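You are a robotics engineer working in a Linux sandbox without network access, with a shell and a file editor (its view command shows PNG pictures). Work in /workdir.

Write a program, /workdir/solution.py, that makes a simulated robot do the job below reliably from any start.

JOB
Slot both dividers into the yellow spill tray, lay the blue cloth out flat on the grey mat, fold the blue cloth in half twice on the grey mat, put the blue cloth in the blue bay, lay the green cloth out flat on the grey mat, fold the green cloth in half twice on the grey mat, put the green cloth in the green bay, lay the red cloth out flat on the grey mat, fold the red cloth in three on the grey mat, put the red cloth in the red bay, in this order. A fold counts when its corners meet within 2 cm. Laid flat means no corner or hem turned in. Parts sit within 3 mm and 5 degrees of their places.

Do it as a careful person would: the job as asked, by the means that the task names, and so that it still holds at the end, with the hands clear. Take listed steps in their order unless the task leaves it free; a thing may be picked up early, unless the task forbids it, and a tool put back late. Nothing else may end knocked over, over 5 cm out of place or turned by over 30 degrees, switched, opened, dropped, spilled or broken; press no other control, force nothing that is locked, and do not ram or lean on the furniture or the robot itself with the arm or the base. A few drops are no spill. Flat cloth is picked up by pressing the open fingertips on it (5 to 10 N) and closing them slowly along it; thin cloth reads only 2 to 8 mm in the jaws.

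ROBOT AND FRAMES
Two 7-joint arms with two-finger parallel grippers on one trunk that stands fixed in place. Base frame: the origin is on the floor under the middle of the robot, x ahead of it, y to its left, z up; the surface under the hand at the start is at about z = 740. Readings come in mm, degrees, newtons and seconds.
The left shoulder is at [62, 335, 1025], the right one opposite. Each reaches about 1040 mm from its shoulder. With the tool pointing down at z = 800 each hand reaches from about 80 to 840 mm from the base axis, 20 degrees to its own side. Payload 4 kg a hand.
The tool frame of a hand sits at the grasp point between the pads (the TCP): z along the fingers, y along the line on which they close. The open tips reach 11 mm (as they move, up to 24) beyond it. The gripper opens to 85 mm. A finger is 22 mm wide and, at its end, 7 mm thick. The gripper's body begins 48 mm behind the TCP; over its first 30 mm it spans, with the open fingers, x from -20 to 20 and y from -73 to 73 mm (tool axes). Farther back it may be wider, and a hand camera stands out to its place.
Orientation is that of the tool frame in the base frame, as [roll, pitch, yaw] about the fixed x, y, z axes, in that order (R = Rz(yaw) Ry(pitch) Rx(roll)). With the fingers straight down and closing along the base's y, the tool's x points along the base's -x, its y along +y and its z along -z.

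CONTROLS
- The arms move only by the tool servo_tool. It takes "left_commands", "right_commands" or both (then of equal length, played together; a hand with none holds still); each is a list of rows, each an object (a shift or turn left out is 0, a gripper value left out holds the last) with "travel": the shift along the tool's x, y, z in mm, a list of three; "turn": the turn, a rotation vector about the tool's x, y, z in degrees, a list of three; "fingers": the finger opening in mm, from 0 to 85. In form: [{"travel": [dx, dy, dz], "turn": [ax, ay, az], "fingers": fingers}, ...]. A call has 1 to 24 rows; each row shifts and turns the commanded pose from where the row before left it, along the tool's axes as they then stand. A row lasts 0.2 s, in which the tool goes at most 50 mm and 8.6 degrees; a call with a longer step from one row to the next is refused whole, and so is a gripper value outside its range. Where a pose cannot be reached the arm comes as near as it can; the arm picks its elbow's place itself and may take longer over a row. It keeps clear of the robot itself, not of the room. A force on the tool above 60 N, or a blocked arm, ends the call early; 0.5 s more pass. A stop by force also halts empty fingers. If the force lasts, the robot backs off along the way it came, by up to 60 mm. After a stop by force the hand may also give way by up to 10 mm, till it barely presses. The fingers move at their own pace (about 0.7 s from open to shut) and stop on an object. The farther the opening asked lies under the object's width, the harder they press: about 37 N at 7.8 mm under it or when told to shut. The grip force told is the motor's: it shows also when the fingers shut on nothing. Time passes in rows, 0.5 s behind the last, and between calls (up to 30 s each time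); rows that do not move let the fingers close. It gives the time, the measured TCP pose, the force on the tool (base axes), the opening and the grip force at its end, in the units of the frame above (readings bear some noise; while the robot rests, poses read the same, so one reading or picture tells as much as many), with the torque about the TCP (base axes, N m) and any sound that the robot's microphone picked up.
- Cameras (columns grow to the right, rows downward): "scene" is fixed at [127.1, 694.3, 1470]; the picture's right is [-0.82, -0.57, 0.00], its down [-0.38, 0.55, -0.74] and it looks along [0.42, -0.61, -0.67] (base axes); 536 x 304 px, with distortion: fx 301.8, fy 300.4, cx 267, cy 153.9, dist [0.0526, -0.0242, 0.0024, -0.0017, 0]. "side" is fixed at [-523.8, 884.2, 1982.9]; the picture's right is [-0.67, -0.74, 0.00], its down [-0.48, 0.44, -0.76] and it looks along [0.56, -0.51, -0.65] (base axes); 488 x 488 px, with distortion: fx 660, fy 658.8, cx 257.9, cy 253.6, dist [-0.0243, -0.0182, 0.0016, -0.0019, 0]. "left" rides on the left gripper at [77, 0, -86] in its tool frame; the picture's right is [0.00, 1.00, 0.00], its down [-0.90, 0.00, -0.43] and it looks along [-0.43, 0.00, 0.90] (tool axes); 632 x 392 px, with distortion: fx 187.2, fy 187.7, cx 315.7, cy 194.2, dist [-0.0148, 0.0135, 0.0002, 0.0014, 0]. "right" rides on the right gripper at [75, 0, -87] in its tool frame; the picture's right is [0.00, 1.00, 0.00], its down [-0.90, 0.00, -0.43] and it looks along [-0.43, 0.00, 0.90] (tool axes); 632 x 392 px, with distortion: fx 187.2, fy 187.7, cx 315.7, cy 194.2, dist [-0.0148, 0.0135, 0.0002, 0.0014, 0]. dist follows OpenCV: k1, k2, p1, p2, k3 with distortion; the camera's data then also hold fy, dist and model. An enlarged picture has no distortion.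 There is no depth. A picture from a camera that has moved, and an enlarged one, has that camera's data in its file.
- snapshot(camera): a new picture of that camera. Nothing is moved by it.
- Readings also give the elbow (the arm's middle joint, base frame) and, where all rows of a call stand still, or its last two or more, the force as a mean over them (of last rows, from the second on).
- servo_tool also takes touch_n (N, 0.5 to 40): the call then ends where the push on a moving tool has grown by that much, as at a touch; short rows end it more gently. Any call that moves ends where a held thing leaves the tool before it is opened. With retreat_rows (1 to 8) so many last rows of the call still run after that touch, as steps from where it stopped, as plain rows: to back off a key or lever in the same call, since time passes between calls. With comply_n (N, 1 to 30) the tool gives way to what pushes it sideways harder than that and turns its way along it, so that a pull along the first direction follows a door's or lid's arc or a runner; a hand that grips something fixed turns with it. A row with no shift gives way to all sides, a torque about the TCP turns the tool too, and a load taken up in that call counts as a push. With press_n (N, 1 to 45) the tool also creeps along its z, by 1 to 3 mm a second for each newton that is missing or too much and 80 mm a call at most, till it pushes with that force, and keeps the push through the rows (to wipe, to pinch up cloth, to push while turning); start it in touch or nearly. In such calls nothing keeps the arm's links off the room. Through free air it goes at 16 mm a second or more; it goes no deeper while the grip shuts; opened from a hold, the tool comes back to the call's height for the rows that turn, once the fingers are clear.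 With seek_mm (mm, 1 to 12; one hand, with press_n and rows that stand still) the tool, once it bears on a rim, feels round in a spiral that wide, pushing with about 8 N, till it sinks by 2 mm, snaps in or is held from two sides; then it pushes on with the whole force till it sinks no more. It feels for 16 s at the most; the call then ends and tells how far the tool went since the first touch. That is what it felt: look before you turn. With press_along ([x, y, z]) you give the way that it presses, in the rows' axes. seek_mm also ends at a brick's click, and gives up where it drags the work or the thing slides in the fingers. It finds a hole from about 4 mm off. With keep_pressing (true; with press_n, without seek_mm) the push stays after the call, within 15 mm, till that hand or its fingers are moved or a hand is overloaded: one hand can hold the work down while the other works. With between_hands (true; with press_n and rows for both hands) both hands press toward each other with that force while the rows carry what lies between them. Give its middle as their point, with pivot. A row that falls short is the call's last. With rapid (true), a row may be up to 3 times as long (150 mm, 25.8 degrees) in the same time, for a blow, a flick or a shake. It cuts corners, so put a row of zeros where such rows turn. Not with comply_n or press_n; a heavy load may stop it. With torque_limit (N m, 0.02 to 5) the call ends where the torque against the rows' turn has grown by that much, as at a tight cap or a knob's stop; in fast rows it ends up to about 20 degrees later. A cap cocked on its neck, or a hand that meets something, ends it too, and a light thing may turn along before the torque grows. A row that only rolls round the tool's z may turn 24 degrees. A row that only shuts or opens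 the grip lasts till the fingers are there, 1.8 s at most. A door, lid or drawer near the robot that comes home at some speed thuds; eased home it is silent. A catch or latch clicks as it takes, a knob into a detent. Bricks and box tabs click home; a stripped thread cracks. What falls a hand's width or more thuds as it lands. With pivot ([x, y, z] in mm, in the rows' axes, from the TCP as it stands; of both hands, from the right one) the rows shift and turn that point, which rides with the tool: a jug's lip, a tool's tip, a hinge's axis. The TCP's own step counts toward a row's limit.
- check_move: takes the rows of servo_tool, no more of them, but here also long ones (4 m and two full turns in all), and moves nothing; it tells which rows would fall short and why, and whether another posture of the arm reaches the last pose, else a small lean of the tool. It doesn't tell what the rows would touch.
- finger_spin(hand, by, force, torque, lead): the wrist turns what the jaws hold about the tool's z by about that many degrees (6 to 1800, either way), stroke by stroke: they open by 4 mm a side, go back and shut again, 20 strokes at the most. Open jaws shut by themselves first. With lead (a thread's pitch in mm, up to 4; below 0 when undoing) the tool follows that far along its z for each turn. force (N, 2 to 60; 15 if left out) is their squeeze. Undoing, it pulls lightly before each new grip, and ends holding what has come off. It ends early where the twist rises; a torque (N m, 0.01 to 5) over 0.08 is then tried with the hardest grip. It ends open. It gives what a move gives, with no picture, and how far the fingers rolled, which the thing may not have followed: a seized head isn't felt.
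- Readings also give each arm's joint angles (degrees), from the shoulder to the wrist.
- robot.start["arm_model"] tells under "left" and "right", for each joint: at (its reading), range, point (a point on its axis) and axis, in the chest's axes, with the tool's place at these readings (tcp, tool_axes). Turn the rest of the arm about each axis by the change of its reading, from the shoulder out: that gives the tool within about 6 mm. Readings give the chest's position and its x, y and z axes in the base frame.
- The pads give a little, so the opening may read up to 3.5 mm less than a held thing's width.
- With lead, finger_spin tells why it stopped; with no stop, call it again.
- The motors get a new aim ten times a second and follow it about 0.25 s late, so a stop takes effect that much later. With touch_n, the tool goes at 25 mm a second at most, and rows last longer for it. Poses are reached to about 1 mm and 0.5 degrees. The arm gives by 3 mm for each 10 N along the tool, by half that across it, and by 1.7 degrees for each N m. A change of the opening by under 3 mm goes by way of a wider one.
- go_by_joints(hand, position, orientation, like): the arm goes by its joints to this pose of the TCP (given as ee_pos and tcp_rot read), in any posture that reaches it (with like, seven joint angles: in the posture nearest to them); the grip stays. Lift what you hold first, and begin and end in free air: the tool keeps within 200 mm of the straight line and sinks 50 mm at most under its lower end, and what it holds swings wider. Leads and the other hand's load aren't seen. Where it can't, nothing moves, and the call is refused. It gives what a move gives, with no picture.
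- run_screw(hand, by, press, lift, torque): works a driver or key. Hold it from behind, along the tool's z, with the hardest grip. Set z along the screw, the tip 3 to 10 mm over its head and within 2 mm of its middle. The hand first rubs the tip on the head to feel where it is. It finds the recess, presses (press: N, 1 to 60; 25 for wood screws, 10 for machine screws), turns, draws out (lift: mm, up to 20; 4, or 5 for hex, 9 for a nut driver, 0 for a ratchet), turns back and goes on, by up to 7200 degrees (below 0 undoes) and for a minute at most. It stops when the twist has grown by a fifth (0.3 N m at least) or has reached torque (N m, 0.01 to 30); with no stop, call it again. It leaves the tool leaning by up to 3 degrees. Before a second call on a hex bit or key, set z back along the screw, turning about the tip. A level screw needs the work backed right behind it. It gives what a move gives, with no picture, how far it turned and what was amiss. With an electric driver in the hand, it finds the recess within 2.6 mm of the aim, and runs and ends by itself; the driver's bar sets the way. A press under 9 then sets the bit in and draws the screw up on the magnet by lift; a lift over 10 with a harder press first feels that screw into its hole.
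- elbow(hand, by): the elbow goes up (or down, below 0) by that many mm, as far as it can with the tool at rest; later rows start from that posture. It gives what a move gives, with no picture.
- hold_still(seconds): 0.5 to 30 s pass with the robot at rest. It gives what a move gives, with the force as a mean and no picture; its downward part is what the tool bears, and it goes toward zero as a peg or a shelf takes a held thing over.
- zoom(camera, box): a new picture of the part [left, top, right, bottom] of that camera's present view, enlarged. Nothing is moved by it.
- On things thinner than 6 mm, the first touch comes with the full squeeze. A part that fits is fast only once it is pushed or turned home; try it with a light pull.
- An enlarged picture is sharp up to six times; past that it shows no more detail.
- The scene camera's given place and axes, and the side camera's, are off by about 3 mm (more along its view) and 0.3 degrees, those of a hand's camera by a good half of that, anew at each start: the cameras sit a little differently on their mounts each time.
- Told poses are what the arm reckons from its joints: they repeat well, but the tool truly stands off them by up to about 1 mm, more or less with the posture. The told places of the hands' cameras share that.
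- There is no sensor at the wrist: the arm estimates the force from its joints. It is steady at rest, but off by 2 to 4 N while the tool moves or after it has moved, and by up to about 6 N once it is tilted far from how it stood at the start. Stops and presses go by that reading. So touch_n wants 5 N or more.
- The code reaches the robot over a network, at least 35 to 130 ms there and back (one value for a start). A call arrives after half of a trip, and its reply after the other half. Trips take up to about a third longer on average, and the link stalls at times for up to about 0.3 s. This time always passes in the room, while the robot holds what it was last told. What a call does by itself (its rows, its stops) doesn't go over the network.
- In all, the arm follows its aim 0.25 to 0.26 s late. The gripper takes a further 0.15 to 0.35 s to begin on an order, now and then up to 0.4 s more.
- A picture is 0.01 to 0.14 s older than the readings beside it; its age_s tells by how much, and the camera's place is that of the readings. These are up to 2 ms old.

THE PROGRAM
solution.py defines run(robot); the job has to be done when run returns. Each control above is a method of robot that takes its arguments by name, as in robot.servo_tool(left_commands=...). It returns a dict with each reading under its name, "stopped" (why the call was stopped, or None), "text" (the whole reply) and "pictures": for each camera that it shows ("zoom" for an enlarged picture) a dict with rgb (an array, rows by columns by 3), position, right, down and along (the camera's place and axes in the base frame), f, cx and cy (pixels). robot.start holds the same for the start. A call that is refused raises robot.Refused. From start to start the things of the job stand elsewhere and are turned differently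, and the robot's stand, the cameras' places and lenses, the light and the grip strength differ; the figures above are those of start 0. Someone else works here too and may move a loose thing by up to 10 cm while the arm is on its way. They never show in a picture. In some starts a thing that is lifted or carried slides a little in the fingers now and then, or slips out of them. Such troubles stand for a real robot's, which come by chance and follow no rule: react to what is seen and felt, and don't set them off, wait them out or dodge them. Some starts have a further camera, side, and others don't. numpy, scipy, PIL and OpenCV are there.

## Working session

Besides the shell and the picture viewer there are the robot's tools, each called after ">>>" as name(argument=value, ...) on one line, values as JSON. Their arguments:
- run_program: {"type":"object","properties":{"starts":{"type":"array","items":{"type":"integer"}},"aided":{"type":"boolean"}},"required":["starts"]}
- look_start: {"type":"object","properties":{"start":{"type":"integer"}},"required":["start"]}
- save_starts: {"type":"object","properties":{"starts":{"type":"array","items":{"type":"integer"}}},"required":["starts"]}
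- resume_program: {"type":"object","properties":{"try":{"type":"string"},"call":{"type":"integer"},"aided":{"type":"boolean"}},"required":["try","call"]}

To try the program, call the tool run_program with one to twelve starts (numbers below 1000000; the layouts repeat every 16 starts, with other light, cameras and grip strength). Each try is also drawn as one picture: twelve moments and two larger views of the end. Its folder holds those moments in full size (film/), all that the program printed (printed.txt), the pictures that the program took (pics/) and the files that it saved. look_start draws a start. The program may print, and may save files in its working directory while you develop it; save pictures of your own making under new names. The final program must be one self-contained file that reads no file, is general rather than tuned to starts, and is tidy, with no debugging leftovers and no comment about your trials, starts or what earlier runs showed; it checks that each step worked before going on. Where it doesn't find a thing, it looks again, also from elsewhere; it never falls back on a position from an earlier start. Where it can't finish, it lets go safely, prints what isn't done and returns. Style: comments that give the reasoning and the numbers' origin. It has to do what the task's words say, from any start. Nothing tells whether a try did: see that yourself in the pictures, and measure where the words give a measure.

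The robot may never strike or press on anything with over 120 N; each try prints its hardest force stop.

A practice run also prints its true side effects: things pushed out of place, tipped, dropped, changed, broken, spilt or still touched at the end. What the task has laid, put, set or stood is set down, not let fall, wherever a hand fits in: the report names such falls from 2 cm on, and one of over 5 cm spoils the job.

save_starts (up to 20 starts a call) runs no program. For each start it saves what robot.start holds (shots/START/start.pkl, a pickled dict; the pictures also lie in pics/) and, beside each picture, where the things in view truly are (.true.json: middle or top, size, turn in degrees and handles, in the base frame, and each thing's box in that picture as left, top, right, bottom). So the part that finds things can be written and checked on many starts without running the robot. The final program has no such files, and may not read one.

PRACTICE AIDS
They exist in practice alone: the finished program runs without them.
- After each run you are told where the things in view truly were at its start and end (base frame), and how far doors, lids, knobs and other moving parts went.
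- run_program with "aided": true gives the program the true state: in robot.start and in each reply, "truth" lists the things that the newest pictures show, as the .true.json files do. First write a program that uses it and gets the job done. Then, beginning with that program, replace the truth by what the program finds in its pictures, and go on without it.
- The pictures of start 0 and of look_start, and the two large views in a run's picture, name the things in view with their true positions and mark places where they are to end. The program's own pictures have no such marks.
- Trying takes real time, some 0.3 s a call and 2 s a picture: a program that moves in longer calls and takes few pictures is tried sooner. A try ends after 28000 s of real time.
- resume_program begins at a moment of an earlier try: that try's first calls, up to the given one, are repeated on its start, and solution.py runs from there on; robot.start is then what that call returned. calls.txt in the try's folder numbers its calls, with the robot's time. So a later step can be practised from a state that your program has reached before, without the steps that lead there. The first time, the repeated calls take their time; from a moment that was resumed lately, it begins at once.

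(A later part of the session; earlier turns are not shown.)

```bash
cd /workdir; cat dev/d_cloth.py
```

```text
# ---------------------------------------------------------------- handling cloth

P = dict(stow_bite=38., stow_held=32., bite=38., held=32., side1=14., side2=22., tilt=3., force=7., apex=0.75, spread_tilt=4., pin=13., slant=30.)


def tip_pose(point, z, rot):
    """The pose with the shut fingertips over the point and their lowest edge at height z."""
    return vec(point, z + 11 * abs(rot[2, 0]) + 7 * abs(rot[2, 1])) - TIP * rot[:, 2], rot


class Grip:
    """A pinch: the open jaws come down with their middle at `first` and shut at `point`, along
    `inward`. With a tilt, the finger on the side away from `inward` is the lower one."""

    def __init__(self, first, point, inward, width, tilt=0., lean_cost=0.5):
        self.first, self.point, self.inward, self.width = first, point, inward, width
        self.tilt, self.lean_cost = tilt, lean_cost


def pleat(point, across):
    """Both fingers on the cloth. The crease that this leaves runs into the cloth and lies down again."""
    return Grip(point, point, across, 38.)


def hem_grip(edge, inward, pinned=False, bite=None, lean_cost=0.5):
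    """A pinch square to an edge, with the outer finger on the table beside it. The plain one draws
    the top layer toward the edge. In the pinned one the inner finger stays put while the outer
    one shoves all layers into the jaws, and the rest of the cloth lies still."""
    bite = bite or P['bite']
    first = edge + (bite - 8) / 2 * inward
    return Grip(first, edge + bite * inward if pinned else first, inward, bite + 8, P['tilt'] if pinned else 2., lean_cost)


class Cloth:
    def __init__(self, rig, room, colour, size):
        self.rig, self.room, self.colour, self.size = rig, room, colour, vec(size)
        self.mat, self.z = room.mat[:2], room.mat[2]
        self.place = self.held = room.cloths[colour]
        self.ahead = X

    # -- looking

    def look(self, radius=195., height=1., hand='left', in_tray=False):
        rig = self.rig
        for _ in range(3):
            centre = vec(self.place, self.z + height)
            self.room.present(hand, rig.view_pose(hand, centre, 400, 0))
            pic = rig.close_up(hand, ring(centre, radius, self.z))
            shape = find_cloth(pic, self.colour, centre, self.mat, None if in_tray else self.room.over_tray)
            if shape is not None:
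                self.place = (shape.outline.min(0) + shape.outline.max(0)) / 2
                if shape.whole:
                    return shape
            radius = max(radius + 40, 195)
        raise Trouble('the %s cloth is not to be seen' % self.colour)

    # -- planning and doing one move of the cloth

    def ways(self, hand, grip, track):
        """All ways in which the hand can take the grip and follow the track of (place, height over
        the mat, swing about the vertical): a list of (cost, poses, bodies)."""
        rig, found = self.rig, []
        # The hand leans only about the closing line, so that both fingers touch.
        for side, lean in itertools.product((90, -90), (0, 8, -8, 16, -16, 24, -24, 32, -32)):
            spin = heading(grip.inward) + side
            rot = tipped(grip.tilt, heading(grip.inward)) @ hand_down(spin, lean, spin)
            poses, cost, swung = [tip_pose(grip.point, self.z, rot)], grip.lean_cost * abs(lean), 0
            bodies = [body(rig.chain[hand], *poses[0])]
            for xy, height, swing, *slant in track:
                if bodies[-1] is None:
                    break
                turned = (tipped(*slant) if slant else np.eye(3)) @ turn_about(UP, swing) @ rot
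                for extra in (0, 8, -8, 16, -16, 24, -24):
                    pose = tip_pose(xy, self.z + height, tipped(extra, rig.outward(hand, xy)) @ turned)
                    spheres = body(rig.chain[hand], *pose)
                    if spheres is not None:
                        break
                # The wrist must not have to go round the other way, which would wring the cloth.
                wrung = abs(rig.tilt_and_spin(hand, *pose)[3] - rig.tilt_and_spin(hand, *poses[-1])[3] - swing + swung) > 120
                poses.append(pose)
                bodies.append(None if wrung else spheres)
                cost, swung = cost + 0.15 * abs(extra), swing
            if bodies[-1] is not None:
                found.append((cost, poses, bodies))
        return found

    def plan(self, choices):
        """The best of the choices, each (cost, {hand: (grip, track)}, anything), as
        ({hand: (grip, poses)}, anything); or None."""
        best, least = None, np.inf
        for cost, jobs, note in sorted(choices, key=lambda c: c[0]):
            if cost >= least:
                break
            for ways in itertools.product(*(self.ways(h, *job) for h, job in jobs.items())):
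                total = cost + sum(w[0] for w in ways)
                if total >= least:
                    continue
                room = min(map(clearance, ways[0][2], ways[1][2])) if len(ways) == 2 else 50
                total += max(30 - room, 0)
                if room > 15 and total < least:
                    best, least = ({h: (jobs[h][0], w[1]) for h, w in zip(jobs, ways)}, note), total
        return best

    def work_jaws(self, jobs, start, end, shifts, force):
        """With the fingertips pressed on the cloth, go from one opening to another while the hands shift."""
        rig = self.rig
        # The push must have built up before the fingers begin to move.
        rig.play({h: [{'fingers': float(start[h])}] * 8 for h in jobs}, press_n=force)
        for _ in range(4):
            left = {h: (end - rig.gap(h)) / (end - start[h]) for h in jobs}
            count = max(int(max(abs(end - rig.gap(h)) for h in jobs) // 4), 1)
            rows = {h: [{'fingers': float(f), 'travel': (rig.rot(h).T @ vec(shifts[h], 0) * left[h] / count).tolist()}
                        for f in np.linspace(min(rig.gap(h), 85), end, count + 1)[1:]] * any(map(norm, shifts.values())) + [{'fingers': float(end)}]
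                    for h in jobs}
            # A call may end early where cloth slips about between the fingers.
            if not rig.play(rows, press_n=force):
                return

    def pinch(self, jobs):
        rig = self.rig
        widths = {h: grip.width for h, (grip, _) in jobs.items()}
        shoves = {h: grip.point - grip.first for h, (grip, _) in jobs.items()}
        firsts = {h: (poses[0][0] - vec(shoves[h], -1), poses[0][1]) for h, (_, poses) in jobs.items()}
        if self.room.approach(firsts, widths):
            self.work_jaws(jobs, widths, 0, shoves, P['force'])
            # Empty jaws read 0.1 mm or less, a single hem 1.6 or more.
            if all(rig.gap(h) > 0.5 for h in jobs):
                return True
            rig.set_fingers(jobs, 30)
        rig.move({h: (rig.pos(h) + 70 * UP, None) for h in jobs})
        return False

    def carry(self, jobs, step):
        """Follow the tracks to their ends even if a hand loses its hold, so that nothing is let fall."""
        self.rig.follow({h: poses[1:] for h, (_, poses) in jobs.items()}, step)

    def spread(self, rots, points, aheads, layers):
        """Turn out the hem that lies ahead of each point: one finger pins the cloth there while
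        the jaws open, and the other one goes forward, low over the cloth."""
        rig, ways = self.rig, {}
        for h, rot in rots.items():
            level = unit(vec(-normal(aheads[h]), 0) * (rot[:2, 2] @ -normal(aheads[h])) + rot[2, 2] * UP)
            closing = vec(aheads[h], 0) * np.sign(rot[:2, 1] @ aheads[h])
            rot = tipped(P['spread_tilt'], heading(aheads[h])) @ np.column_stack([np.cross(closing, level), closing, level])
            ways[h] = [tip_pose(points[h], self.z + 2 * layers + z, rot) for z in (30, 1)]
        rig.move({h: way[0] for h, way in ways.items()})
        rig.set_fingers(ways, 0)
        rig.move({h: way[1] for h, way in ways.items()}, step=25)
        self.work_jaws(ways, dict.fromkeys(ways, 0), 52, {h: 26 * aheads[h] for h in ways}, 5.)
        rig.move({h: (rig.pos(h) + 70 * UP, None) for h in ways})

    def let_go(self, jobs, ahead, layers):
        """Let the held hem fall forward and spread it, since it keeps the crease of the pinch."""
        rig = self.rig
        tips = {h: (rig.pos(h) + TIP * rig.rot(h)[:, 2])[:2] for h in jobs}
        rig.move({h: (rig.pos(h) + vec(12 * ahead, 0), None) for h in jobs}, step=3, fingers=28)
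        rig.move({h: (rig.pos(h) + 28 * UP, None) for h in jobs})
        self.spread({h: rig.rot(h) for h in jobs}, {h: tips[h] - P['pin'] * ahead for h in jobs}, dict.fromkeys(jobs, ahead), layers)

    # -- laying out

    def drag_out(self, point, across):
        """Lift the cloth by one place till it hangs free, and trail it across the mat."""
        x, choices = np.clip(self.mat[0], 400, 450), []
        for turned, (hand, side) in itertools.product((0, 45, -45, 90), (('left', 1), ('right', -1))):
            grip = pleat(point, along(heading(across) + turned))
            swing = wrap(-heading(grip.inward), 180)
            path = ((330, norm(self.size)), (20, 90), (-120, 8)) if side > 0 else ((-190, norm(self.size) + 10), (60, 100), (200, 8))
            track = [(point, 150, 0)] + [(vec(x, self.mat[1] + y), z, swing) for y, z in path]
            choices.append((abs(turned) / 2 + 40 * (side < 0), {hand: (grip, track)}, None))
        plan = self.plan(choices)
        if plan is None:
            return False
        if self.pinch(plan[0]):
            self.carry(plan[0], 42)
            hand = next(iter(plan[0]))
            self.rig.set_fingers([hand], 40)
            self.rig.move({hand: (self.rig.pos(hand) + 75 * UP, None)})
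            self.place, self.held = self.mat + 45 * Y, self.rig.pos(hand)[:2]
        return True

    def lay(self, grips, spacing, hem):
        """Lift the cloth by two places of a hem, the first at a corner and the second `spacing` mm
        along it, and trail it onto the mat. `hem` is the hem's length if both are at corners.
        The cloth is turned over by this, so that the pinched hem ends on top, where it can be spread."""
        choices, e = [], unit(grips[1].point - grips[0].point)
        inward = normal(e) * np.sign(normal(e) @ (grips[0].inward + grips[1].inward))
        for (ahead, cost), order, turns in itertools.product(((-Y, 0), (X, 8), (-X, 16)), (HANDS, HANDS[::-1]), (0, 1)):
            swing = wrap(heading(ahead) - heading(inward))
            swing -= turns * 360 * np.sign(swing)
            # The mat is longer along y, and so the cloth is to lie.
            wide, deep = self.size[::-1] if ahead[0] else self.size
            if abs(swing) > 190 or (hem and hem != wide):
                continue
            onward = turn_about(UP, swing)[:2, :2] @ e
            first = self.mat - (spacing if hem else wide - 28) / 2 * onward
            hang = (self.size.sum() - hem if hem else np.hypot(self.size.max(), self.size.max() - spacing)) - 25
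            back, end = (185 if ahead[0] else 240), deep / 2 - P['held']
            jobs, middle = {}, (grips[0].point + grips[1].point) / 2
            for h, grip, line in zip(order, grips, (first, first + spacing * onward)):
                # Half way to the mat, the hem has made half of its swing.
                halfway = (middle + first + spacing / 2 * onward - back * ahead) / 2 + turn_about(UP, swing / 2)[:2, :2] @ (grip.point - middle)
                twist = wrap(heading(inward) - heading(grip.inward))
                jobs[h] = grip, [(grip.point, 140, 0), (halfway, hang + 30, (swing + twist) / 2)] + [
                    (line + s * ahead, z, swing + twist) for s, z in (
                        (-back, hang + 30), (20 - back, hang - 5), (end - 70, 50), (end - 30, 20), (end, 5))]
            choices.append((0.1 * abs(swing) + cost * (2 if self.size[0] != self.size[1] else 1), jobs, ahead))
        plan = self.plan(choices)
        if plan is None:
            return False
        if self.pinch(plan[0]):
            self.carry(plan[0], 42)
            self.let_go(*plan, 1)
            self.place, self.ahead = self.mat, plan[1]
        return True

    def hem_length(self, length):
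        return self.size[np.abs(self.size - length).argmin()]

    def hems(self, shape):
        """The pairs of grips on a hem that the outline offers: (merit, grips, spacing, hem)."""
        found, count = [], len(shape.outline)
        if shape.area > 0.85 * self.size.prod():
            for k in range(4):
                a, b = shape.quad[k], shape.quad[(k + 1) % 4]
                e, hem = unit(b - a), self.hem_length(shape.sides[k] + 6)
                beside = np.abs((shape.outline - a) @ normal(e)) < 5
                flaws = shape.missing[k] + shape.missing[(k + 1) % 4] + abs(shape.sides[k] - hem) + 100 * np.mean(shape.shadow[beside])
                points = [shape.outline[np.linalg.norm(shape.outline - p, axis=1).argmin()] for p in (a + 15 * e, b - 15 * e)]
                found.append((450 - 4 * flaws, [hem_grip(p, normal(e)) for p in points], norm(points[0] - points[1]), hem))
        own = [c for c in shape.corners if c['doubt'] < 1.8]
        for corner, way in itertools.product(own, (-1, 1)):
            def grips(distance):
                at = (corner['index'] + way * np.array([14, int(distance)])) % count
                line = shape.outline[shape.span(corner['index'], 14 * way, int(distance) * way)]
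                return [hem_grip(shape.outline[i], shape.inward[i]) for i in at], np.linalg.norm(np.diff(line[::12], axis=0), axis=1).mean() * len(line) / 12
            for other in own:
                distance = (other['index'] - corner['index']) * way % count
                hem = self.hem_length(distance + 6)
                if abs(distance - hem) < 24 and corner['hems'][way] > distance - 25:
                    found.append((420 - 70 * (corner['doubt'] + other['doubt']), *grips(distance - 14), hem))
            for distance in range(min(corner['hems'][way] - 10, 235), 100, -30):
                found.append((distance + 50 - 100 * max(corner['doubt'], 0.6), *grips(distance), None))
        return sorted(found, key=lambda f: -f[0])

    def flaws(self, shape):
        """By how many mm the outline departs from the flat cloth's: (along its sides, at each corner)."""
        quad = shape.edge(X)
        sides = np.linalg.norm(np.roll(quad, -1, 0) - quad, axis=1)
        return np.abs(sides - self.size[[1, 0, 1, 0]]).max(), shape.missing

    def on_mat(self, shape):
        return (np.abs(shape.outline - self.mat) < MAT / 2 + 2).all()

    def smooth(self, spots):
        """Spread each of the (corner, outward) with the hand that is nearer."""
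        for corner, out in spots:
            grip = pleat(corner - 50 * out, out)
            plan = self.plan([(abs(self.rig.chain[h].shoulder[1] - corner[1]) / 20, {h: (grip, [(corner - 24 * out, 5, 0)])}, h) for h in HANDS])
            if plan:
                hand = plan[1]
                pos, rot = plan[0][hand][1][0]
                if self.room.approach({hand: (pos + 35 * UP, rot)}, {hand: 0}):
                    self.spread({hand: rot}, {hand: grip.point}, {hand: out}, 1)

    def lay_flat(self):
        smoothed, dragged = False, False
        for _ in range(12):
            shape = self.look()
            sides, corners = self.flaws(shape)
            if sides < 18 and self.on_mat(shape) and shape.area > 0.92 * self.size.prod():
                if sides < 15 and corners.max() < (10 if smoothed else 6):
                    return shape
                if not smoothed:
                    self.smooth([(q, unit(q - shape.centre)) for q, m in zip(shape.quad, corners) if m > 5])
                    smoothed = True
                    continue
            smoothed = False
            if dragged:
                # What hung lowest is a corner of the cloth's own, and what was held is bunched up.
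                for corner in shape.corners:
                    distance = norm(corner['tip'] - self.held)
                    corner['doubt'] *= 0.5 if distance > 0.82 * norm(self.size) else 2 if distance < 50 else 1
            # Dragging by one corner again and again rolls the cloth up, so after it any hem will do.
            hems = [h for h in self.hems(shape) if h[0] > (-50 if dragged else 50)]
            dragged = not any(self.lay(*h[1:]) for h in hems[:8])
            if dragged:
                for corner in sorted(shape.corners, key=lambda c: c['doubt']):
                    way = max((-1, 1), key=corner['hems'].get)
                    at = (corner['index'] + 48 * way) % len(shape.outline)
                    if self.drag_out(shape.outline[at] + 14 * shape.inward[at], normal(shape.inward[at])):
                        break
        raise Trouble('the %s cloth does not lie flat' % self.colour)

    # -- folding and stowing

    def fold(self, a, b, to_a, to_b, layers, double=None):
        """Take the edge a-b (the cloth lies to its left) over to to_a-to_b, where `layers` will then lie."""
        e, to_e = unit(b - a), unit(to_b - to_a)
        swing, reach = wrap(heading(to_e) - heading(e)), norm(to_a + to_b - a - b) / 2
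        spread = norm(b - a) / 2 - (P['side1'] if double is None else P['side2'])
        jobs = []
        for offset in (-spread, spread):
            edge = (a + b) / 2 + offset * e
            # Of two layers, a leaning finger lets the lower hem slip through; at the crease (far side) that does no harm.
            grip = hem_grip(edge, normal(e), True, lean_cost=3 if double is not None and offset * e @ double > 0 else 0.5)
            end = (to_a + to_b) / 2 + offset * to_e - P['held'] * normal(to_e)
            low = 2 * layers + 4
            jobs.append((grip, [(grip.point + share * (end - grip.point), z, swing * share)
                                for share, z in ((0.08, 30), (0.5, P['apex'] * reach / 2), (0.9, low + 22), (1, low))]))
        plan = self.plan([(0, dict(zip(order, jobs)), normal(to_e)) for order in (HANDS, HANDS[::-1])])
        if plan is None or not self.pinch(plan[0]):
            return False
        self.carry(plan[0], 25)
        self.let_go(*plan, layers)
        return True

    def iron(self, a, b, layers):
        """Press the crease a-b (the cloth lies to its left) sharp with the open fingertips, so that the layers keep their places."""
        e, rig = unit(b - a), self.rig
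        points = [p + 7 * normal(e) for p in ([(a + b) / 2] if norm(b - a) < 200 else [a + 58 * e, b - 58 * e])]
        for point in points:
            grip = Grip(point, point, e, 80.)
            plan = self.plan([(norm(rig.pos(h)[:2] - point) / 20, {h: (grip, [])}, h) for h in HANDS])
            if plan:
                hand = plan[1]
                pos, rot = plan[0][hand][1][0]
                # Opened this wide, the fingers are 10 mm shorter.
                if self.room.approach({hand: (pos + (2 * layers - 5) * UP, rot)}, {hand: grip.width}):
                    rig.set_fingers([hand], *[grip.width] * 8, press_n=12)
                rig.move({hand: (rig.pos(hand) + 70 * UP, None)})

    def slide_in(self, a, b, length, bay):
        """Draw the folded cloth by the middle of its crease a-b over the tray's wall into the bay behind it."""
        grip = hem_grip((a + b) / 2, normal(unit(b - a)), True, bite=P['stow_bite'], lean_cost=3)
        swing, wall = wrap(90 - heading(grip.inward)), bay[1] + 88
        end = bay[1] - length / 2 + P['stow_held']
        track = [(grip.point, 12, 0)] + [(vec(bay[0], y), z, swing, slant, 90) for y, z, slant in (
            (wall + 45, 40, 10), (wall + 10, 52, P['slant']), (wall - 40, 52, P['slant']), (end - 6, 42, P['slant'] / 2), (end - 6, 20, 0), (end, bay[2] - self.z + 9, 0))]
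        plan = self.plan([(0, {'right': (grip, track)}, None)])
        if plan is None or not self.pinch(plan[0]):
            return False
        self.carry(plan[0], 25)
        self.rig.set_fingers(plan[0], 30)
        self.rig.move({'right': (self.rig.pos('right') + 90 * UP, None)}, step=30)
        self.place = bay[:2]
        return True

    def stow(self, a, b, length, bay, aheads):
        """Lift the folded cloth by the middle of the edge a-b and trail it into its bay, the same side up."""
        choices, inward = [], normal(unit(b - a))
        grip = hem_grip((a + b) / 2, inward, True, lean_cost=3)
        hang, floor = length - P['held'], bay[2] - self.z
        for ahead in aheads:
            swing = wrap(heading(ahead) - heading(-inward))
            end, tail = bay[:2] + (length / 2 - P['held'] + 5) * ahead, bay[:2] - (length / 2 + 8) * ahead
            track = [(grip.point + 0.3 * hang * inward, 0.7 * hang, 0), (grip.point + 0.8 * hang * inward, hang + 65, 0),
                     (tail, hang + 65, swing), (tail, floor + hang + 5, swing)]
            track += [(end - hang * s * ahead, floor + 8 + hang * z, swing) for s, z in ((0.75, 0.85), (0.3, 0.4), (0, 0))]
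            choices.append((0.1 * abs(swing), {'right': (grip, track)}, None))
        plan = self.plan(choices)
        if plan is None or not self.pinch(plan[0]):
            return False
        self.carry(plan[0], 30)
        self.rig.set_fingers(plan[0], 40)
        self.rig.move({'right': (self.rig.pos('right') + 90 * UP, None)}, step=30)
        self.place = bay[:2]
        return True
```

```bash
cd /workdir; cat dev/dbg.py dev/xlib.py dev/xroom.py dev/xdiv.py dev/x15.py dev/x9.py; cat dev/b.sh dev/l.sh dev/dl.sh dev/vis.py dev/show.py dev/pick.py dev/ops.py dev/fake.py
```

```text
# ======== DEV ONLY
import pickle, time, os, re, traceback, glob, json
np.set_printoptions(precision=1, suppress=True, linewidth=200)
TRUTH = {}; T0 = time.time(); NPIC = [0]; TAG = ['']
LOG = open('log.txt', 'w')
def log(*a):
    print('%4.0f' % (time.time() - T0), *a, file=LOG, flush=True)
_call = Rig.call
def call(self, control, **kw):
    r = _call(self, control, **kw)
    self.n = getattr(self, 'n', 0) + 1
    for t in r.get('truth') or []: TRUTH[t['name']] = t
    ex = [l for l in r['text'].split('\n') if not l.startswith(('left_', 'right_', 'chest', 'time_s', 'taken', 'stops so')) and 'joints allow' not in l and 'of its own' not in l]
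    if control in ('zoom', 'snapshot'):
        pic = list(r['pictures'].values())[0]
        pickle.dump(dict(pic=pic, truth=r.get('truth'), tag=TAG[0], reply={k: v for k, v in self.reply.items() if k not in ('pictures', 'text', 'truth')}), open('p%03d.pkl' % self.n, 'wb'))
        log('#%d' % self.n, control, kw['camera'], TAG[0])
    else:
        hs = [h for h in HANDS if h + '_commands' in kw or kw.get('hand') == h]
        log('#%d' % self.n, 't=%.1f' % r['time_s'], {k: v for k, v in kw.items() if 'commands' not in k and k not in ('position', 'orientation', 'like')} or '', *['%s p=%s F=%s gap=%s q=%s' % (h[0].upper(), self.pos(h), self.force(h), self.gap(h), np.round(r[h + '_joint angles']).astype(int)) for h in hs], ('!! ' + ' | '.join(ex)) if ex else '')
    return r
Rig.call = call
def dev_start(robot):
    if 'arm_model' not in robot.start:
        log('resumed', list(robot.start))
    for t in robot.start.get('truth') or []: TRUTH[t['name']] = t
    log(os.getcwd())
def tc(c): return np.array(TRUTH[c + ' cloth']['own_corners'], float)
def grasp_pose(rig, h, xy, closing, z, prefer=None):
    out = rig.outward(h, xy)
    prefer = out if prefer is None else prefer
    side = prefer + wrap(closing + 90 - prefer, 180)
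    for lean in (0, 6, 12, 18, 24, 30):
        rot = hand_down(side, lean, out)
        pos = vec(xy, z) - 24 * rot[:, 2]
        if rig.reaches(h, pos, rot): return pos, rot
    raise Trouble('reach')
def pinch(rig, spec, width=40, force=7, prefer={}, z=741, lean=None):
    G = {h: grasp_pose(rig, h, xy, c, z, prefer.get(h)) for h, (xy, c) in spec.items()}
    if lean:
        G = {h: (p + 24 * r[:, 2] - 24 * (tipped(*lean) @ r)[:, 2] + [0, 0, 11 * np.sin(np.radians(abs(lean[0])))], tipped(*lean) @ r) for h, (p, r) in G.items()}
    rig.move({h: [(vec(p[:2], max(830, min(rig.pos(h)[2], 880))), r), (p + [0, 0, 2], r)] for h, (p, r) in G.items()}, fingers=width)
    rig.set_fingers(spec, *[width] * 6, press_n=force)
    rig.play({h: [{'fingers': 0., 'travel': [0, 0, .01]}] + [{'travel': [0, 0, .01]}] * 4 for h in spec}, press_n=force)
def look(rig, c, X, half=190, h='left'):
    o = 'right' if h == 'left' else 'left'
    rig.move({h: rig.view_pose(h, X, 400, 0), o: (vec(X[0], X[1] - 280 * (1 if o == 'right' else -1), 930), hand_down(0))}, fingers=85)
    p = rig.close_up(h, ring(X, half, 741)); K = tc(c); log(c, K.tolist(), TRUTH[c + ' cloth']['lies_open'], TRUTH[c + ' cloth']['top_z'], 'edges', np.linalg.norm(K - np.roll(K, 1, 0), axis=1))
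    return p
def intool(rig, c, hs):
    K = tc(c)
    log('   corner in tool', *['%s %s' % (h, rig.rot(h).T @ (K[np.argmin(np.linalg.norm(K - rig.pos(h), axis=1))] - rig.pos(h))) for h in hs])
def startno(): return int(re.findall(r'\d+', os.getcwd())[-1])
def state(c, shape=None):
    K = tc(c); log('STATE', TRUTH[c + ' cloth']['lies_open'], TRUTH[c + ' cloth']['top_z'], 'edges', np.linalg.norm(K - np.roll(K, 1, 0), axis=1).round(), 'diag', round(norm(K[0] - K[2])), round(norm(K[1] - K[3])), K.astype(int).tolist())
    if shape: log('SEEN', round(shape.area), shape.sides.round(), shape.missing.round(), shape.quad.round().astype(int).tolist())
def op(s):
    TAG[0] = s; log('OP', s)
def make_rig(robot):
    dev_start(robot)
    if robot.start['time_s'] < 0.5: return Rig(robot)
    class S: pass
    s = S(); s.start = pickle.load(open('/workdir/shots/%d/start.pkl' % int(re.findall(r'start(\d+)', os.getcwd())[-1]), 'rb'))
    rig = Rig(s); rig.robot, rig.reply = robot, robot.start
    for f in glob.glob('/workdir/shots/%d/pics/*.true.json' % int(re.findall(r'start(\d+)', os.getcwd())[-1])):
        for t in json.load(open(f))['things']: TRUTH.setdefault(t['name'], t)
    return rig
def variant():
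    n = 0
    while True:
        try: os.close(os.open('/tmp/var%d' % n, os.O_CREAT | os.O_EXCL)); return n
        except FileExistsError: n += 1

SIZES = CLOTHS
def hook(cls, name, before=None, after=None):
    f = getattr(cls, name)
    def g(self, *a, **k):
        if before: before(self, *a, **k)
        r = f(self, *a, **k)
        if after: after(self, r, *a, **k)
        return r
    setattr(cls, name, g)
hook(Cloth, 'look', after=lambda s, r, *a, **k: state(s.colour, r))
hook(Cloth, 'plan', after=lambda s, r, *a: log('PLAN', r and [(h, round(np.degrees(np.arccos(-p[0][1][2, 2])))) for h, (g, p) in r[0].items()]))
hook(Cloth, 'lay', before=lambda s, g, d, hem: op('lay%d%s' % (d, 'W' if hem else '')))
hook(Cloth, 'drag_out', before=lambda s, *a: op('single'))
hook(Cloth, 'smooth', before=lambda s, a: op('smooth%d' % len(a)))
hook(Cloth, 'carry', after=lambda s, r, jobs, step: intool(s.rig, s.colour, list(jobs)))

def peek(rig, name, point=None, radius=150, hands=()):
    """dev pictures: scene zoom round a point, and zooms of the fingertips"""
    old = TAG[0]; TAG[0] = name
    if point is not None:
        cam = SCENE[0]; uv = project(cam, np.vstack([ring(point, radius, point[2] - 40), ring(point, radius * .6, point[2] + 60)]))
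        c = (uv.min(0) + uv.max(0)) / 2; hh = max(np.ptp(uv[:, 1]) / 2, np.ptp(uv[:, 0]) / 2 / 1.76); half = vec(hh * 1.76, hh)
        c = np.clip(c, half, vec(cam['rgb'].shape[1::-1]) - half)
        rig.call('zoom', camera='scene', box=np.round(vec(c - half, c + half)).astype(int).tolist())
    for h in hands:
        p = rig.pos(h) + 20 * rig.rot(h)[:, 2]
        rig.close_up(h, np.array([p + 55 * s * a for s in (1, -1) for a in rig.rot(h).T[:2]]))
    TAG[0] = old
SCENE = [None]
_mk = make_rig
def make_rig(robot):
    rig = _mk(robot)
    st = robot.start if robot.start['time_s'] < 0.5 else pickle.load(open('/workdir/shots/%d/start.pkl' % (int(re.findall(r'start(\d+)', os.getcwd())[-1])), 'rb'))
    SCENE[0] = st['pictures']['scene']
    return rig

def profile(rig, room, point, toward, hand='left', radius=75, elev=22, dist=190, tag='prof'):
    """dev: low view looking along the heading `toward`; fingers below the view"""
    for el in (elev, elev + 8, elev + 16, elev + 24):
        d = vec(np.cos(np.radians(el)) * along(toward), -np.sin(np.radians(el)))
        for up in (0, 10, 20):
            rot = hand_down(toward + 180, 90 - el - 25 + up, toward) if up < 100 else None
            pos = point - dist * d - rot @ rig.mount[hand]['position']
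            if rig.reaches(hand, pos, rot) and pos[2] > 775:
                rig.move({hand: [(pos + 80 * UP, rot), (pos, rot)]}, fingers=85)
                old = TAG[0]; TAG[0] = tag
                rig.close_up(hand, np.array([point + s * vec(radius * normal(along(toward)), 15) for s in (1, -1)])); TAG[0] = old
                rig.move({hand: (pos + 100 * UP, None)})
                return
    log('no profile')
def side_pose(rig, hand, point, toward, el=28, dist=300):
    for e in (el, el + 8, el + 16, el + 24):
        d = vec(np.cos(np.radians(e)) * along(toward), -np.sin(np.radians(e)))
        for up in (5, -5, -15):
            for flip in (0, 180):
                rot = hand_down(toward + flip, 90 - e + (up if flip == 0 else -25 - up), toward)
                pos = point - dist * d - rot @ rig.mount[hand]['position']
                if rig.reaches(hand, pos, rot) and pos[2] > 790: return pos, rot
    raise Trouble('no side pose')
def shot(rig, hand, point, radius, tag):
    old = TAG[0]; TAG[0] = tag
    rig.close_up(hand, np.vstack([ring(point, radius, 741), point + 60 * UP])); TAG[0] = old

CUR = ['blue']
_call2 = Rig.call
def call3(self, control, **kw):
    r = _call2(self, control, **kw)
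    if control == 'servo_tool' and CUR[0] and CUR[0] + ' cloth' in TRUTH: log('   K', tc(CUR[0]).astype(int).tolist())
    return r
Rig.call = call3
def profiles(rig, room, s, views, tag):
    """dev: low views of the lying cloth from the left/right"""
    for hand, toward in views:
        pts = s.outline; edge = pts[(pts @ along(toward)).argmin()]
        point = vec(s.centre + along(toward) * ((edge - s.centre) @ along(toward)), 748)
        try: pose = side_pose(rig, hand, point, toward, el=22, dist=280)
        except Trouble: continue
        room.travel({hand: (pose[0] + 60 * UP, pose[1])}, {hand: 85}); rig.move({hand: pose})
        old = TAG[0]; TAG[0] = tag; r = np.ptp(pts @ normal(along(toward))) / 2 + 8
        rig.close_up(hand, np.array([point + k * vec(r * normal(along(toward)), 15) for k in (1, -1)])); TAG[0] = old
        rig.move({hand: (pose[0] + 100 * UP, None)})
def true(name):
    d = TRUTH.get(name)
    return None if d is None else vec(d['centre'], d['yaw'], d['tilt'])
def rel(D):
    t, d = true('spill tray'), true(D.name)
    return 'rel %s yaw %.0f tilt %.0f tray %s' % (vec(d[:2] - t[:2] - D.slot, d[2] - 764), wrap(d[3] - t[3] - 90 - D.turn, 180), d[4], t[[0, 1, 3]])
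hook(Room, 'find_tray', after=lambda s, r: log('DIV tray err', s.tray - true('spill tray')[[0, 1, 3]] - [0, 0, 90]))
hook(Room, 'find_mat', after=lambda s, r: log('DIV mat err', s.mat - TRUTH['grey mat']['top'][:2], s.labels))
hook(Divider, 'locate', before=lambda s, *a: op('locate ' + s.name), after=lambda s, r, *a: log('DIV locate err', vec(r[:2] - true(s.name)[:2], wrap(r[2] - true(s.name)[3], 180)), true(s.name)))
hook(Divider, 'still_there', after=lambda s, r, *a: log('DIV there', r, true(s.name)))
hook(Divider, 'take', before=lambda s, *a: op('take'), after=lambda s, r, *a: log('DIV take', r, true(s.name)))
def _g(s, r):
    o = s.rig.pos('right') - s.rig.rot('right') @ s.in_hand[1].T @ s.in_hand[0]
    log('DIV gauge', r, 'hand', s.in_hand[0], 'pitch %.1f' % np.degrees(np.arcsin(s.in_hand[1][2, 0])), 'err', o + 20 * UP - true(s.name)[:3], 'tilt', true(s.name)[4])
hook(Divider, 'gauge', before=lambda s: op('gauge'), after=_g)
hook(Divider, 'insert', before=lambda s, a: op('insert'), after=lambda s, r, a: log('DIV insert', a, r, rel(s)))
hook(Divider, 'press_home', after=lambda s, r: log('DIV home', r, round(s.rig.pos('right')[2] - 60 - TIP - 784, 1), rel(s)))
hook(Divider, 'seen_in_tray', after=lambda s, r: log('DIV seen', r))
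def dividers(rig, room):
    return [Divider(rig, room, 'long divider', 338, (0, -16), 0, 23, 2), Divider(rig, room, 'short divider', 163, (0, 68.5), -90, 0, 0)]
def run(robot):
    rig = make_rig(robot); room = Room(rig); CUR[0] = None
    try:
        op('survey'); room.survey()
        for d in dividers(rig, room): d.slot_in()
        log('DIV DONE')
    except Trouble as e: log('DIV TROUBLE', e); print(e)
def run(robot):
    rig = make_rig(robot); room = Room(rig)
    rng = np.random.default_rng(startno())
    for h in HANDS: rig.reset_posture(h, *room.park(h))
    for c in ('blue', 'green', 'red'):
        C = Cloth(rig, room, c, SIZES[c])
        s = C.lay_flat()
        def attempt(name, f, s, **k):
            for t in range(3):
                P.update(push=rng.integers(2), tilt=rng.choice([2.5, 4]), bite2=rng.choice([34, 40]))
                op(name + ' p%d t%d b%d' % (P['push'], P['tilt'], P['bite2'])); ok = f(s); s = C.look(**(k if ok else {}))
                if ok: break
            return s
        if c != 'red':
            def f1(s): Q = s.edge(X); return C.fold(Q[0], Q[1], Q[3], Q[2], 2)
            s = attempt('fold1', f1, s, radius=170, height=3)
            def f2(s): Q = s.edge(-Y); return C.fold(Q[0], Q[1], Q[3], Q[2], 4, True)
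            s = attempt('fold2', f2, s, radius=150, height=5)
            def f3(s): Q = s.edge(-Y); return C.stow(Q[0], Q[1], norm(Q[2] - Q[1]), vec(TRUTH[c + ' bay']['top']), [-Y, X, -X, Y])
        else:
            def f1(s): Q = s.edge(Y); return C.fold(Q[0], Q[1], Q[0] + .64 * (Q[3] - Q[0]), Q[1] + .64 * (Q[2] - Q[1]), 2)
            s = attempt('third1', f1, s, radius=170, height=3)
            def f2(s): Q = s.edge(-Y); return C.fold(Q[0], Q[1], Q[3], Q[2], 3)
            s = attempt('third2', f2, s, radius=170, height=4)
            def f3(s): Q = s.edge(X); return C.stow(Q[0], Q[1], norm(Q[2] - Q[1]), vec(TRUTH[c + ' bay']['top']), [X, -X])
        attempt('stow', f3, s, hand='right', in_tray=True, radius=150, height=8)
cd /workdir; cat dev/a_core.py dev/b_cloth_see.py dev/c_see.py dev/c_room.py dev/e_div.py dev/d_cloth.py dev/dbg.py dev/xlib.py dev/xroom.py dev/xdiv.py dev/$1.py > solution.py; (cd /tmp; python3 -c "exec(open('/workdir/solution.py').read())"); date
# short log of the newest run
cd /workdir; d=$(ls -d runs/* | tail -1); echo $d; date; grep -E "${1:-OP|STATE|press_n|!!}" $d/log.txt | sed -E "s/q=\[[^]]*\]//g; s/\{'press_n': ([0-9]+)\}/p\1/; s/^ *[0-9]+ //; s/ +/ /g" | cut -c1-170
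cd /workdir; date; for d in runs/$1_*; do echo == $d; grep -E "DIV|!!" $d/log.txt | grep -vE 'as much as was asked|there True|mat err|DIV seen.*True' | sed -E 's/q=\[[^]]*\]//g; s/ +/ /g; s/DIV //; s/array//g; s/^ *[0-9]+ //; s/\[ /[/g; s/\.([] ])/\1/g' | cut -c1-150 | tr '\n' '|' ; echo; done
import pickle,time,json,glob,sys,re
for f in ('a_core','b_cloth_see','c_see'): exec(open('/workdir/dev/%s.py'%f).read())
np.set_printoptions(precision=2,suppress=True,linewidth=200)
def draw(im,pic,C,col,k=1):
    uv=project(pic,C); h=cv2.convexHull(uv.astype(np.float32),returnPoints=False)[:,0]
    for i,j in zip(h,np.roll(h,-1)):
        q=project(pic,np.linspace(C[i],C[j],20)); cv2.polylines(im,[np.round(((q+.5)*k-.5)*16).astype(np.int32)],False,col,1,cv2.LINE_AA,4)
def load(pat,tag=''):
    for f in sorted(glob.glob('/workdir/runs/'+pat+'/p*.pkl')):
        D=pickle.load(open(f,'rb'))
        if re.search(tag,D['tag']): D['T']={t['name']:t for t in D['truth'] or []}; D['f']='/'.join(re.findall(r'\d+',f)[1:]); yield D
def tile(ims,cols,w=632,out='/tmp/m.png'):
    ims=[cv2.resize(i,(w,w*392//632),interpolation=cv2.INTER_AREA) for i in ims]
    while len(ims)%cols: ims.append(ims[0]*0)
    cv2.imwrite(out,np.vstack([np.hstack(ims[k:k+cols]) for k in range(0,len(ims),cols)]))
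import sys,pickle,glob,os; sys.path.insert(0,'/workdir/dev')
from a_core import *
# usage: show.py cols size files...   (map view: far = up, left = left)
cols,size=int(sys.argv[1]),int(sys.argv[2]); ims=[]
for f in sys.argv[3:]:
    D=pickle.load(open(f,'rb')); p=D['pic']
    if os.environ.get('RAW'):
        im=p['rgb'][...,::-1].copy()
        if p['down'][2]>.7: im=im[::-1,::-1].copy()
        im=cv2.resize(im,(size,size*392//632),interpolation=cv2.INTER_AREA)
    else:
        H,W=p['rgb'].shape[:2]
        ray=p['along']+p['right']*(W/2-p['cx'])/p['f']+p['down']*(H/2-p['cy'])/p['f']
        t=(741-p['position'][2])/ray[2]; c=p['position']+t*ray; half=float(os.environ.get('HALF',0)) or abs(t)*H/p['f']/2*1.05
        pl=Plan(p,c[:2]-half,c[:2]+half,742,2*half/size)
        im=np.ascontiguousarray((pl.rgb*pl.seen[...,None])[:size,:size].transpose(1,0,2)[::-1,::-1,::-1])
        for t in D.get('truth') or []:
            if 'own_corners' in t:
                for k,X in enumerate(np.array(t['own_corners'],float)):
                    X=p['position']+(X-p['position'])*(742-p['position'][2])/(X[2]-p['position'][2])
                    u=pl.to_px(X); q=(int(size-1-u[1]),int(size-1-u[0]))
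                    cv2.circle(im,q,6,(0,255,255),1); cv2.putText(im,str(k),(q[0]+6,q[1]-6),0,.45,(0,255,255),1)
    s=f.split('/')[-2].split('_')[-1][5:]+':'+f.split('/')[-1][1:-4]+' '+str(D.get('tag',''))
    cv2.putText(im,s,(3,14),0,0.45,(0,0,0),3);cv2.putText(im,s,(3,14),0,0.45,(255,255,255),1)
    ims.append(im)
H=max(i.shape[0] for i in ims);W=max(i.shape[1] for i in ims)
m=np.zeros(((len(ims)+cols-1)//cols*H,cols*W,3),np.uint8)
for k,i in enumerate(ims): m[k//cols*H:k//cols*H+i.shape[0],k%cols*W:k%cols*W+i.shape[1]]=i
cv2.imwrite('/tmp/m.png',m)
import sys,re
# pick.py regex rundirs -> zoom pickles following ops that match
for d in sys.argv[2:]:
    for blk in open(d+'/log.txt').read().split(' OP ')[1:]:
        z=re.findall(r'#(\d+) zoom',blk)
        if z and re.match(sys.argv[1],blk): print(d+'/p%03d.pkl'%int(z[0]))
import sys,re,json,numpy as np
# one line per operation
for d in sys.argv[1:]:
    t=open(d+'/log.txt').read()
    for blk in t.split(' OP ')[1:]:
        name=blk.split('\n')[0]
        plan=re.findall(r'PLAN (.*)',blk)
        if plan and plan[-1]=="None" and not name.startswith(('fold','third','stow')): continue
        pr=[l for l in blk.split('\n') if 'press_n' in l]
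        gaps=re.findall(r'gap=([\d.]+)',pr[-1]) if pr else ''
        st=re.findall(r'STATE (\S+) (\S+) .*(\[\[.*\]\])',blk); seen=re.findall(r'SEEN (\d+) (\[.*?\]) (\[.*?\])',blk)
        pl=''.join(h[0].upper()+n for h,n in re.findall(r"'(\w+)', (\d+)",plan[-1])) if plan else ''
        out=[d.split('start')[1],name,pl,*gaps,'>']
        if st:
            K=np.array(json.loads(st[0][2])); out+=[st[0][0],'z',*(K[:,2]-741)]
            D=np.linalg.norm(K[:,None,:2]-K[:,:2],axis=2)[np.triu_indices(4,1)]
            if name.startswith(('fold','third','stow','nudge')): out+=['d',*np.sort(D).round().astype(int)]
        if seen and float(st[0][0])>.85 or seen and name.startswith(('fold','third','nudge')): out+=['|',*(re.sub(r'[\[\].]','',x).split()[k] for x in seen[0][1:2] for k in range(4)),'m',*re.sub(r'[\[\].]','',seen[0][2]).split()]
        print(*out,*[x[:70] for x in re.findall(r'!! (.*)',blk)])
# kinematic stand-in for catching crashes: replays stored pictures
import pickle,sys,os,glob,numpy as np
from scipy.spatial.transform import Rotation as Ro
class Refused(Exception): pass
class Fake:
    Refused=Refused
    def __init__(s,n,pics):
        s.start=pickle.load(open(f'/workdir/shots/{n}/start.pkl','rb')); s.pics=[pickle.load(open(p,'rb')) for p in pics]; s.k=0
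        s.start['truth']=s.pics[0]['truth']+[t for f in glob.glob(f'/workdir/shots/{n}/pics/*.true.json') for t in __import__('json').load(open(f))['things']]
        s.r={k:v for k,v in s.start.items() if k not in('pictures','truth')}; s.r['text']=''
    def servo_tool(s,left_commands=None,right_commands=None,**k):
        s.r=dict(s.r)
        for h,rows in(('left',left_commands),('right',right_commands)):
            if not rows: continue
            assert len(rows)<=24
            p=np.array(s.r[h+'_ee_pos']);R=Ro.from_euler('xyz',s.r[h+'_tcp_rot'],degrees=True)
            for w in rows:
                t=np.array(w.get('travel',[0,0,0.]));u=np.array(w.get('turn',[0,0,0.]))
                assert np.linalg.norm(t)<=50 and np.linalg.norm(u)<=8.6,(t,u)
                p=p+R.apply(t);R=R*Ro.from_rotvec(u,degrees=True)
                if 'fingers' in w: s.r[h+'_finger_gap']=max(w['fingers'],2)
            s.r[h+'_ee_pos']=p.tolist();s.r[h+'_tcp_rot']=R.as_euler('xyz',degrees=True).tolist()
        return s.r
    def go_by_joints(s,hand,position,orientation,like):
        s.r=dict(s.r);s.r[hand+'_ee_pos']=position;s.r[hand+'_tcp_rot']=orientation;s.r[hand+'_joint angles']=like;return s.r
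    def zoom(s,camera,box):
        D=s.pics[min(s.k,len(s.pics)-1)];s.k+=1
        return dict(s.r,pictures={'zoom':D['pic']},truth=D['truth'])
    def snapshot(s,camera): return dict(s.r,pictures={camera:s.start['pictures'][camera]})
if __name__=='__main__':
    os.chdir('/tmp'); os.makedirs('fake_start1',exist_ok=True); os.chdir('fake_start1')
    G={}; exec(open('/workdir/solution.py').read(),G); G['run'](Fake(int(sys.argv[1]),['/workdir/'+p for p in sys.argv[2:]]))
```

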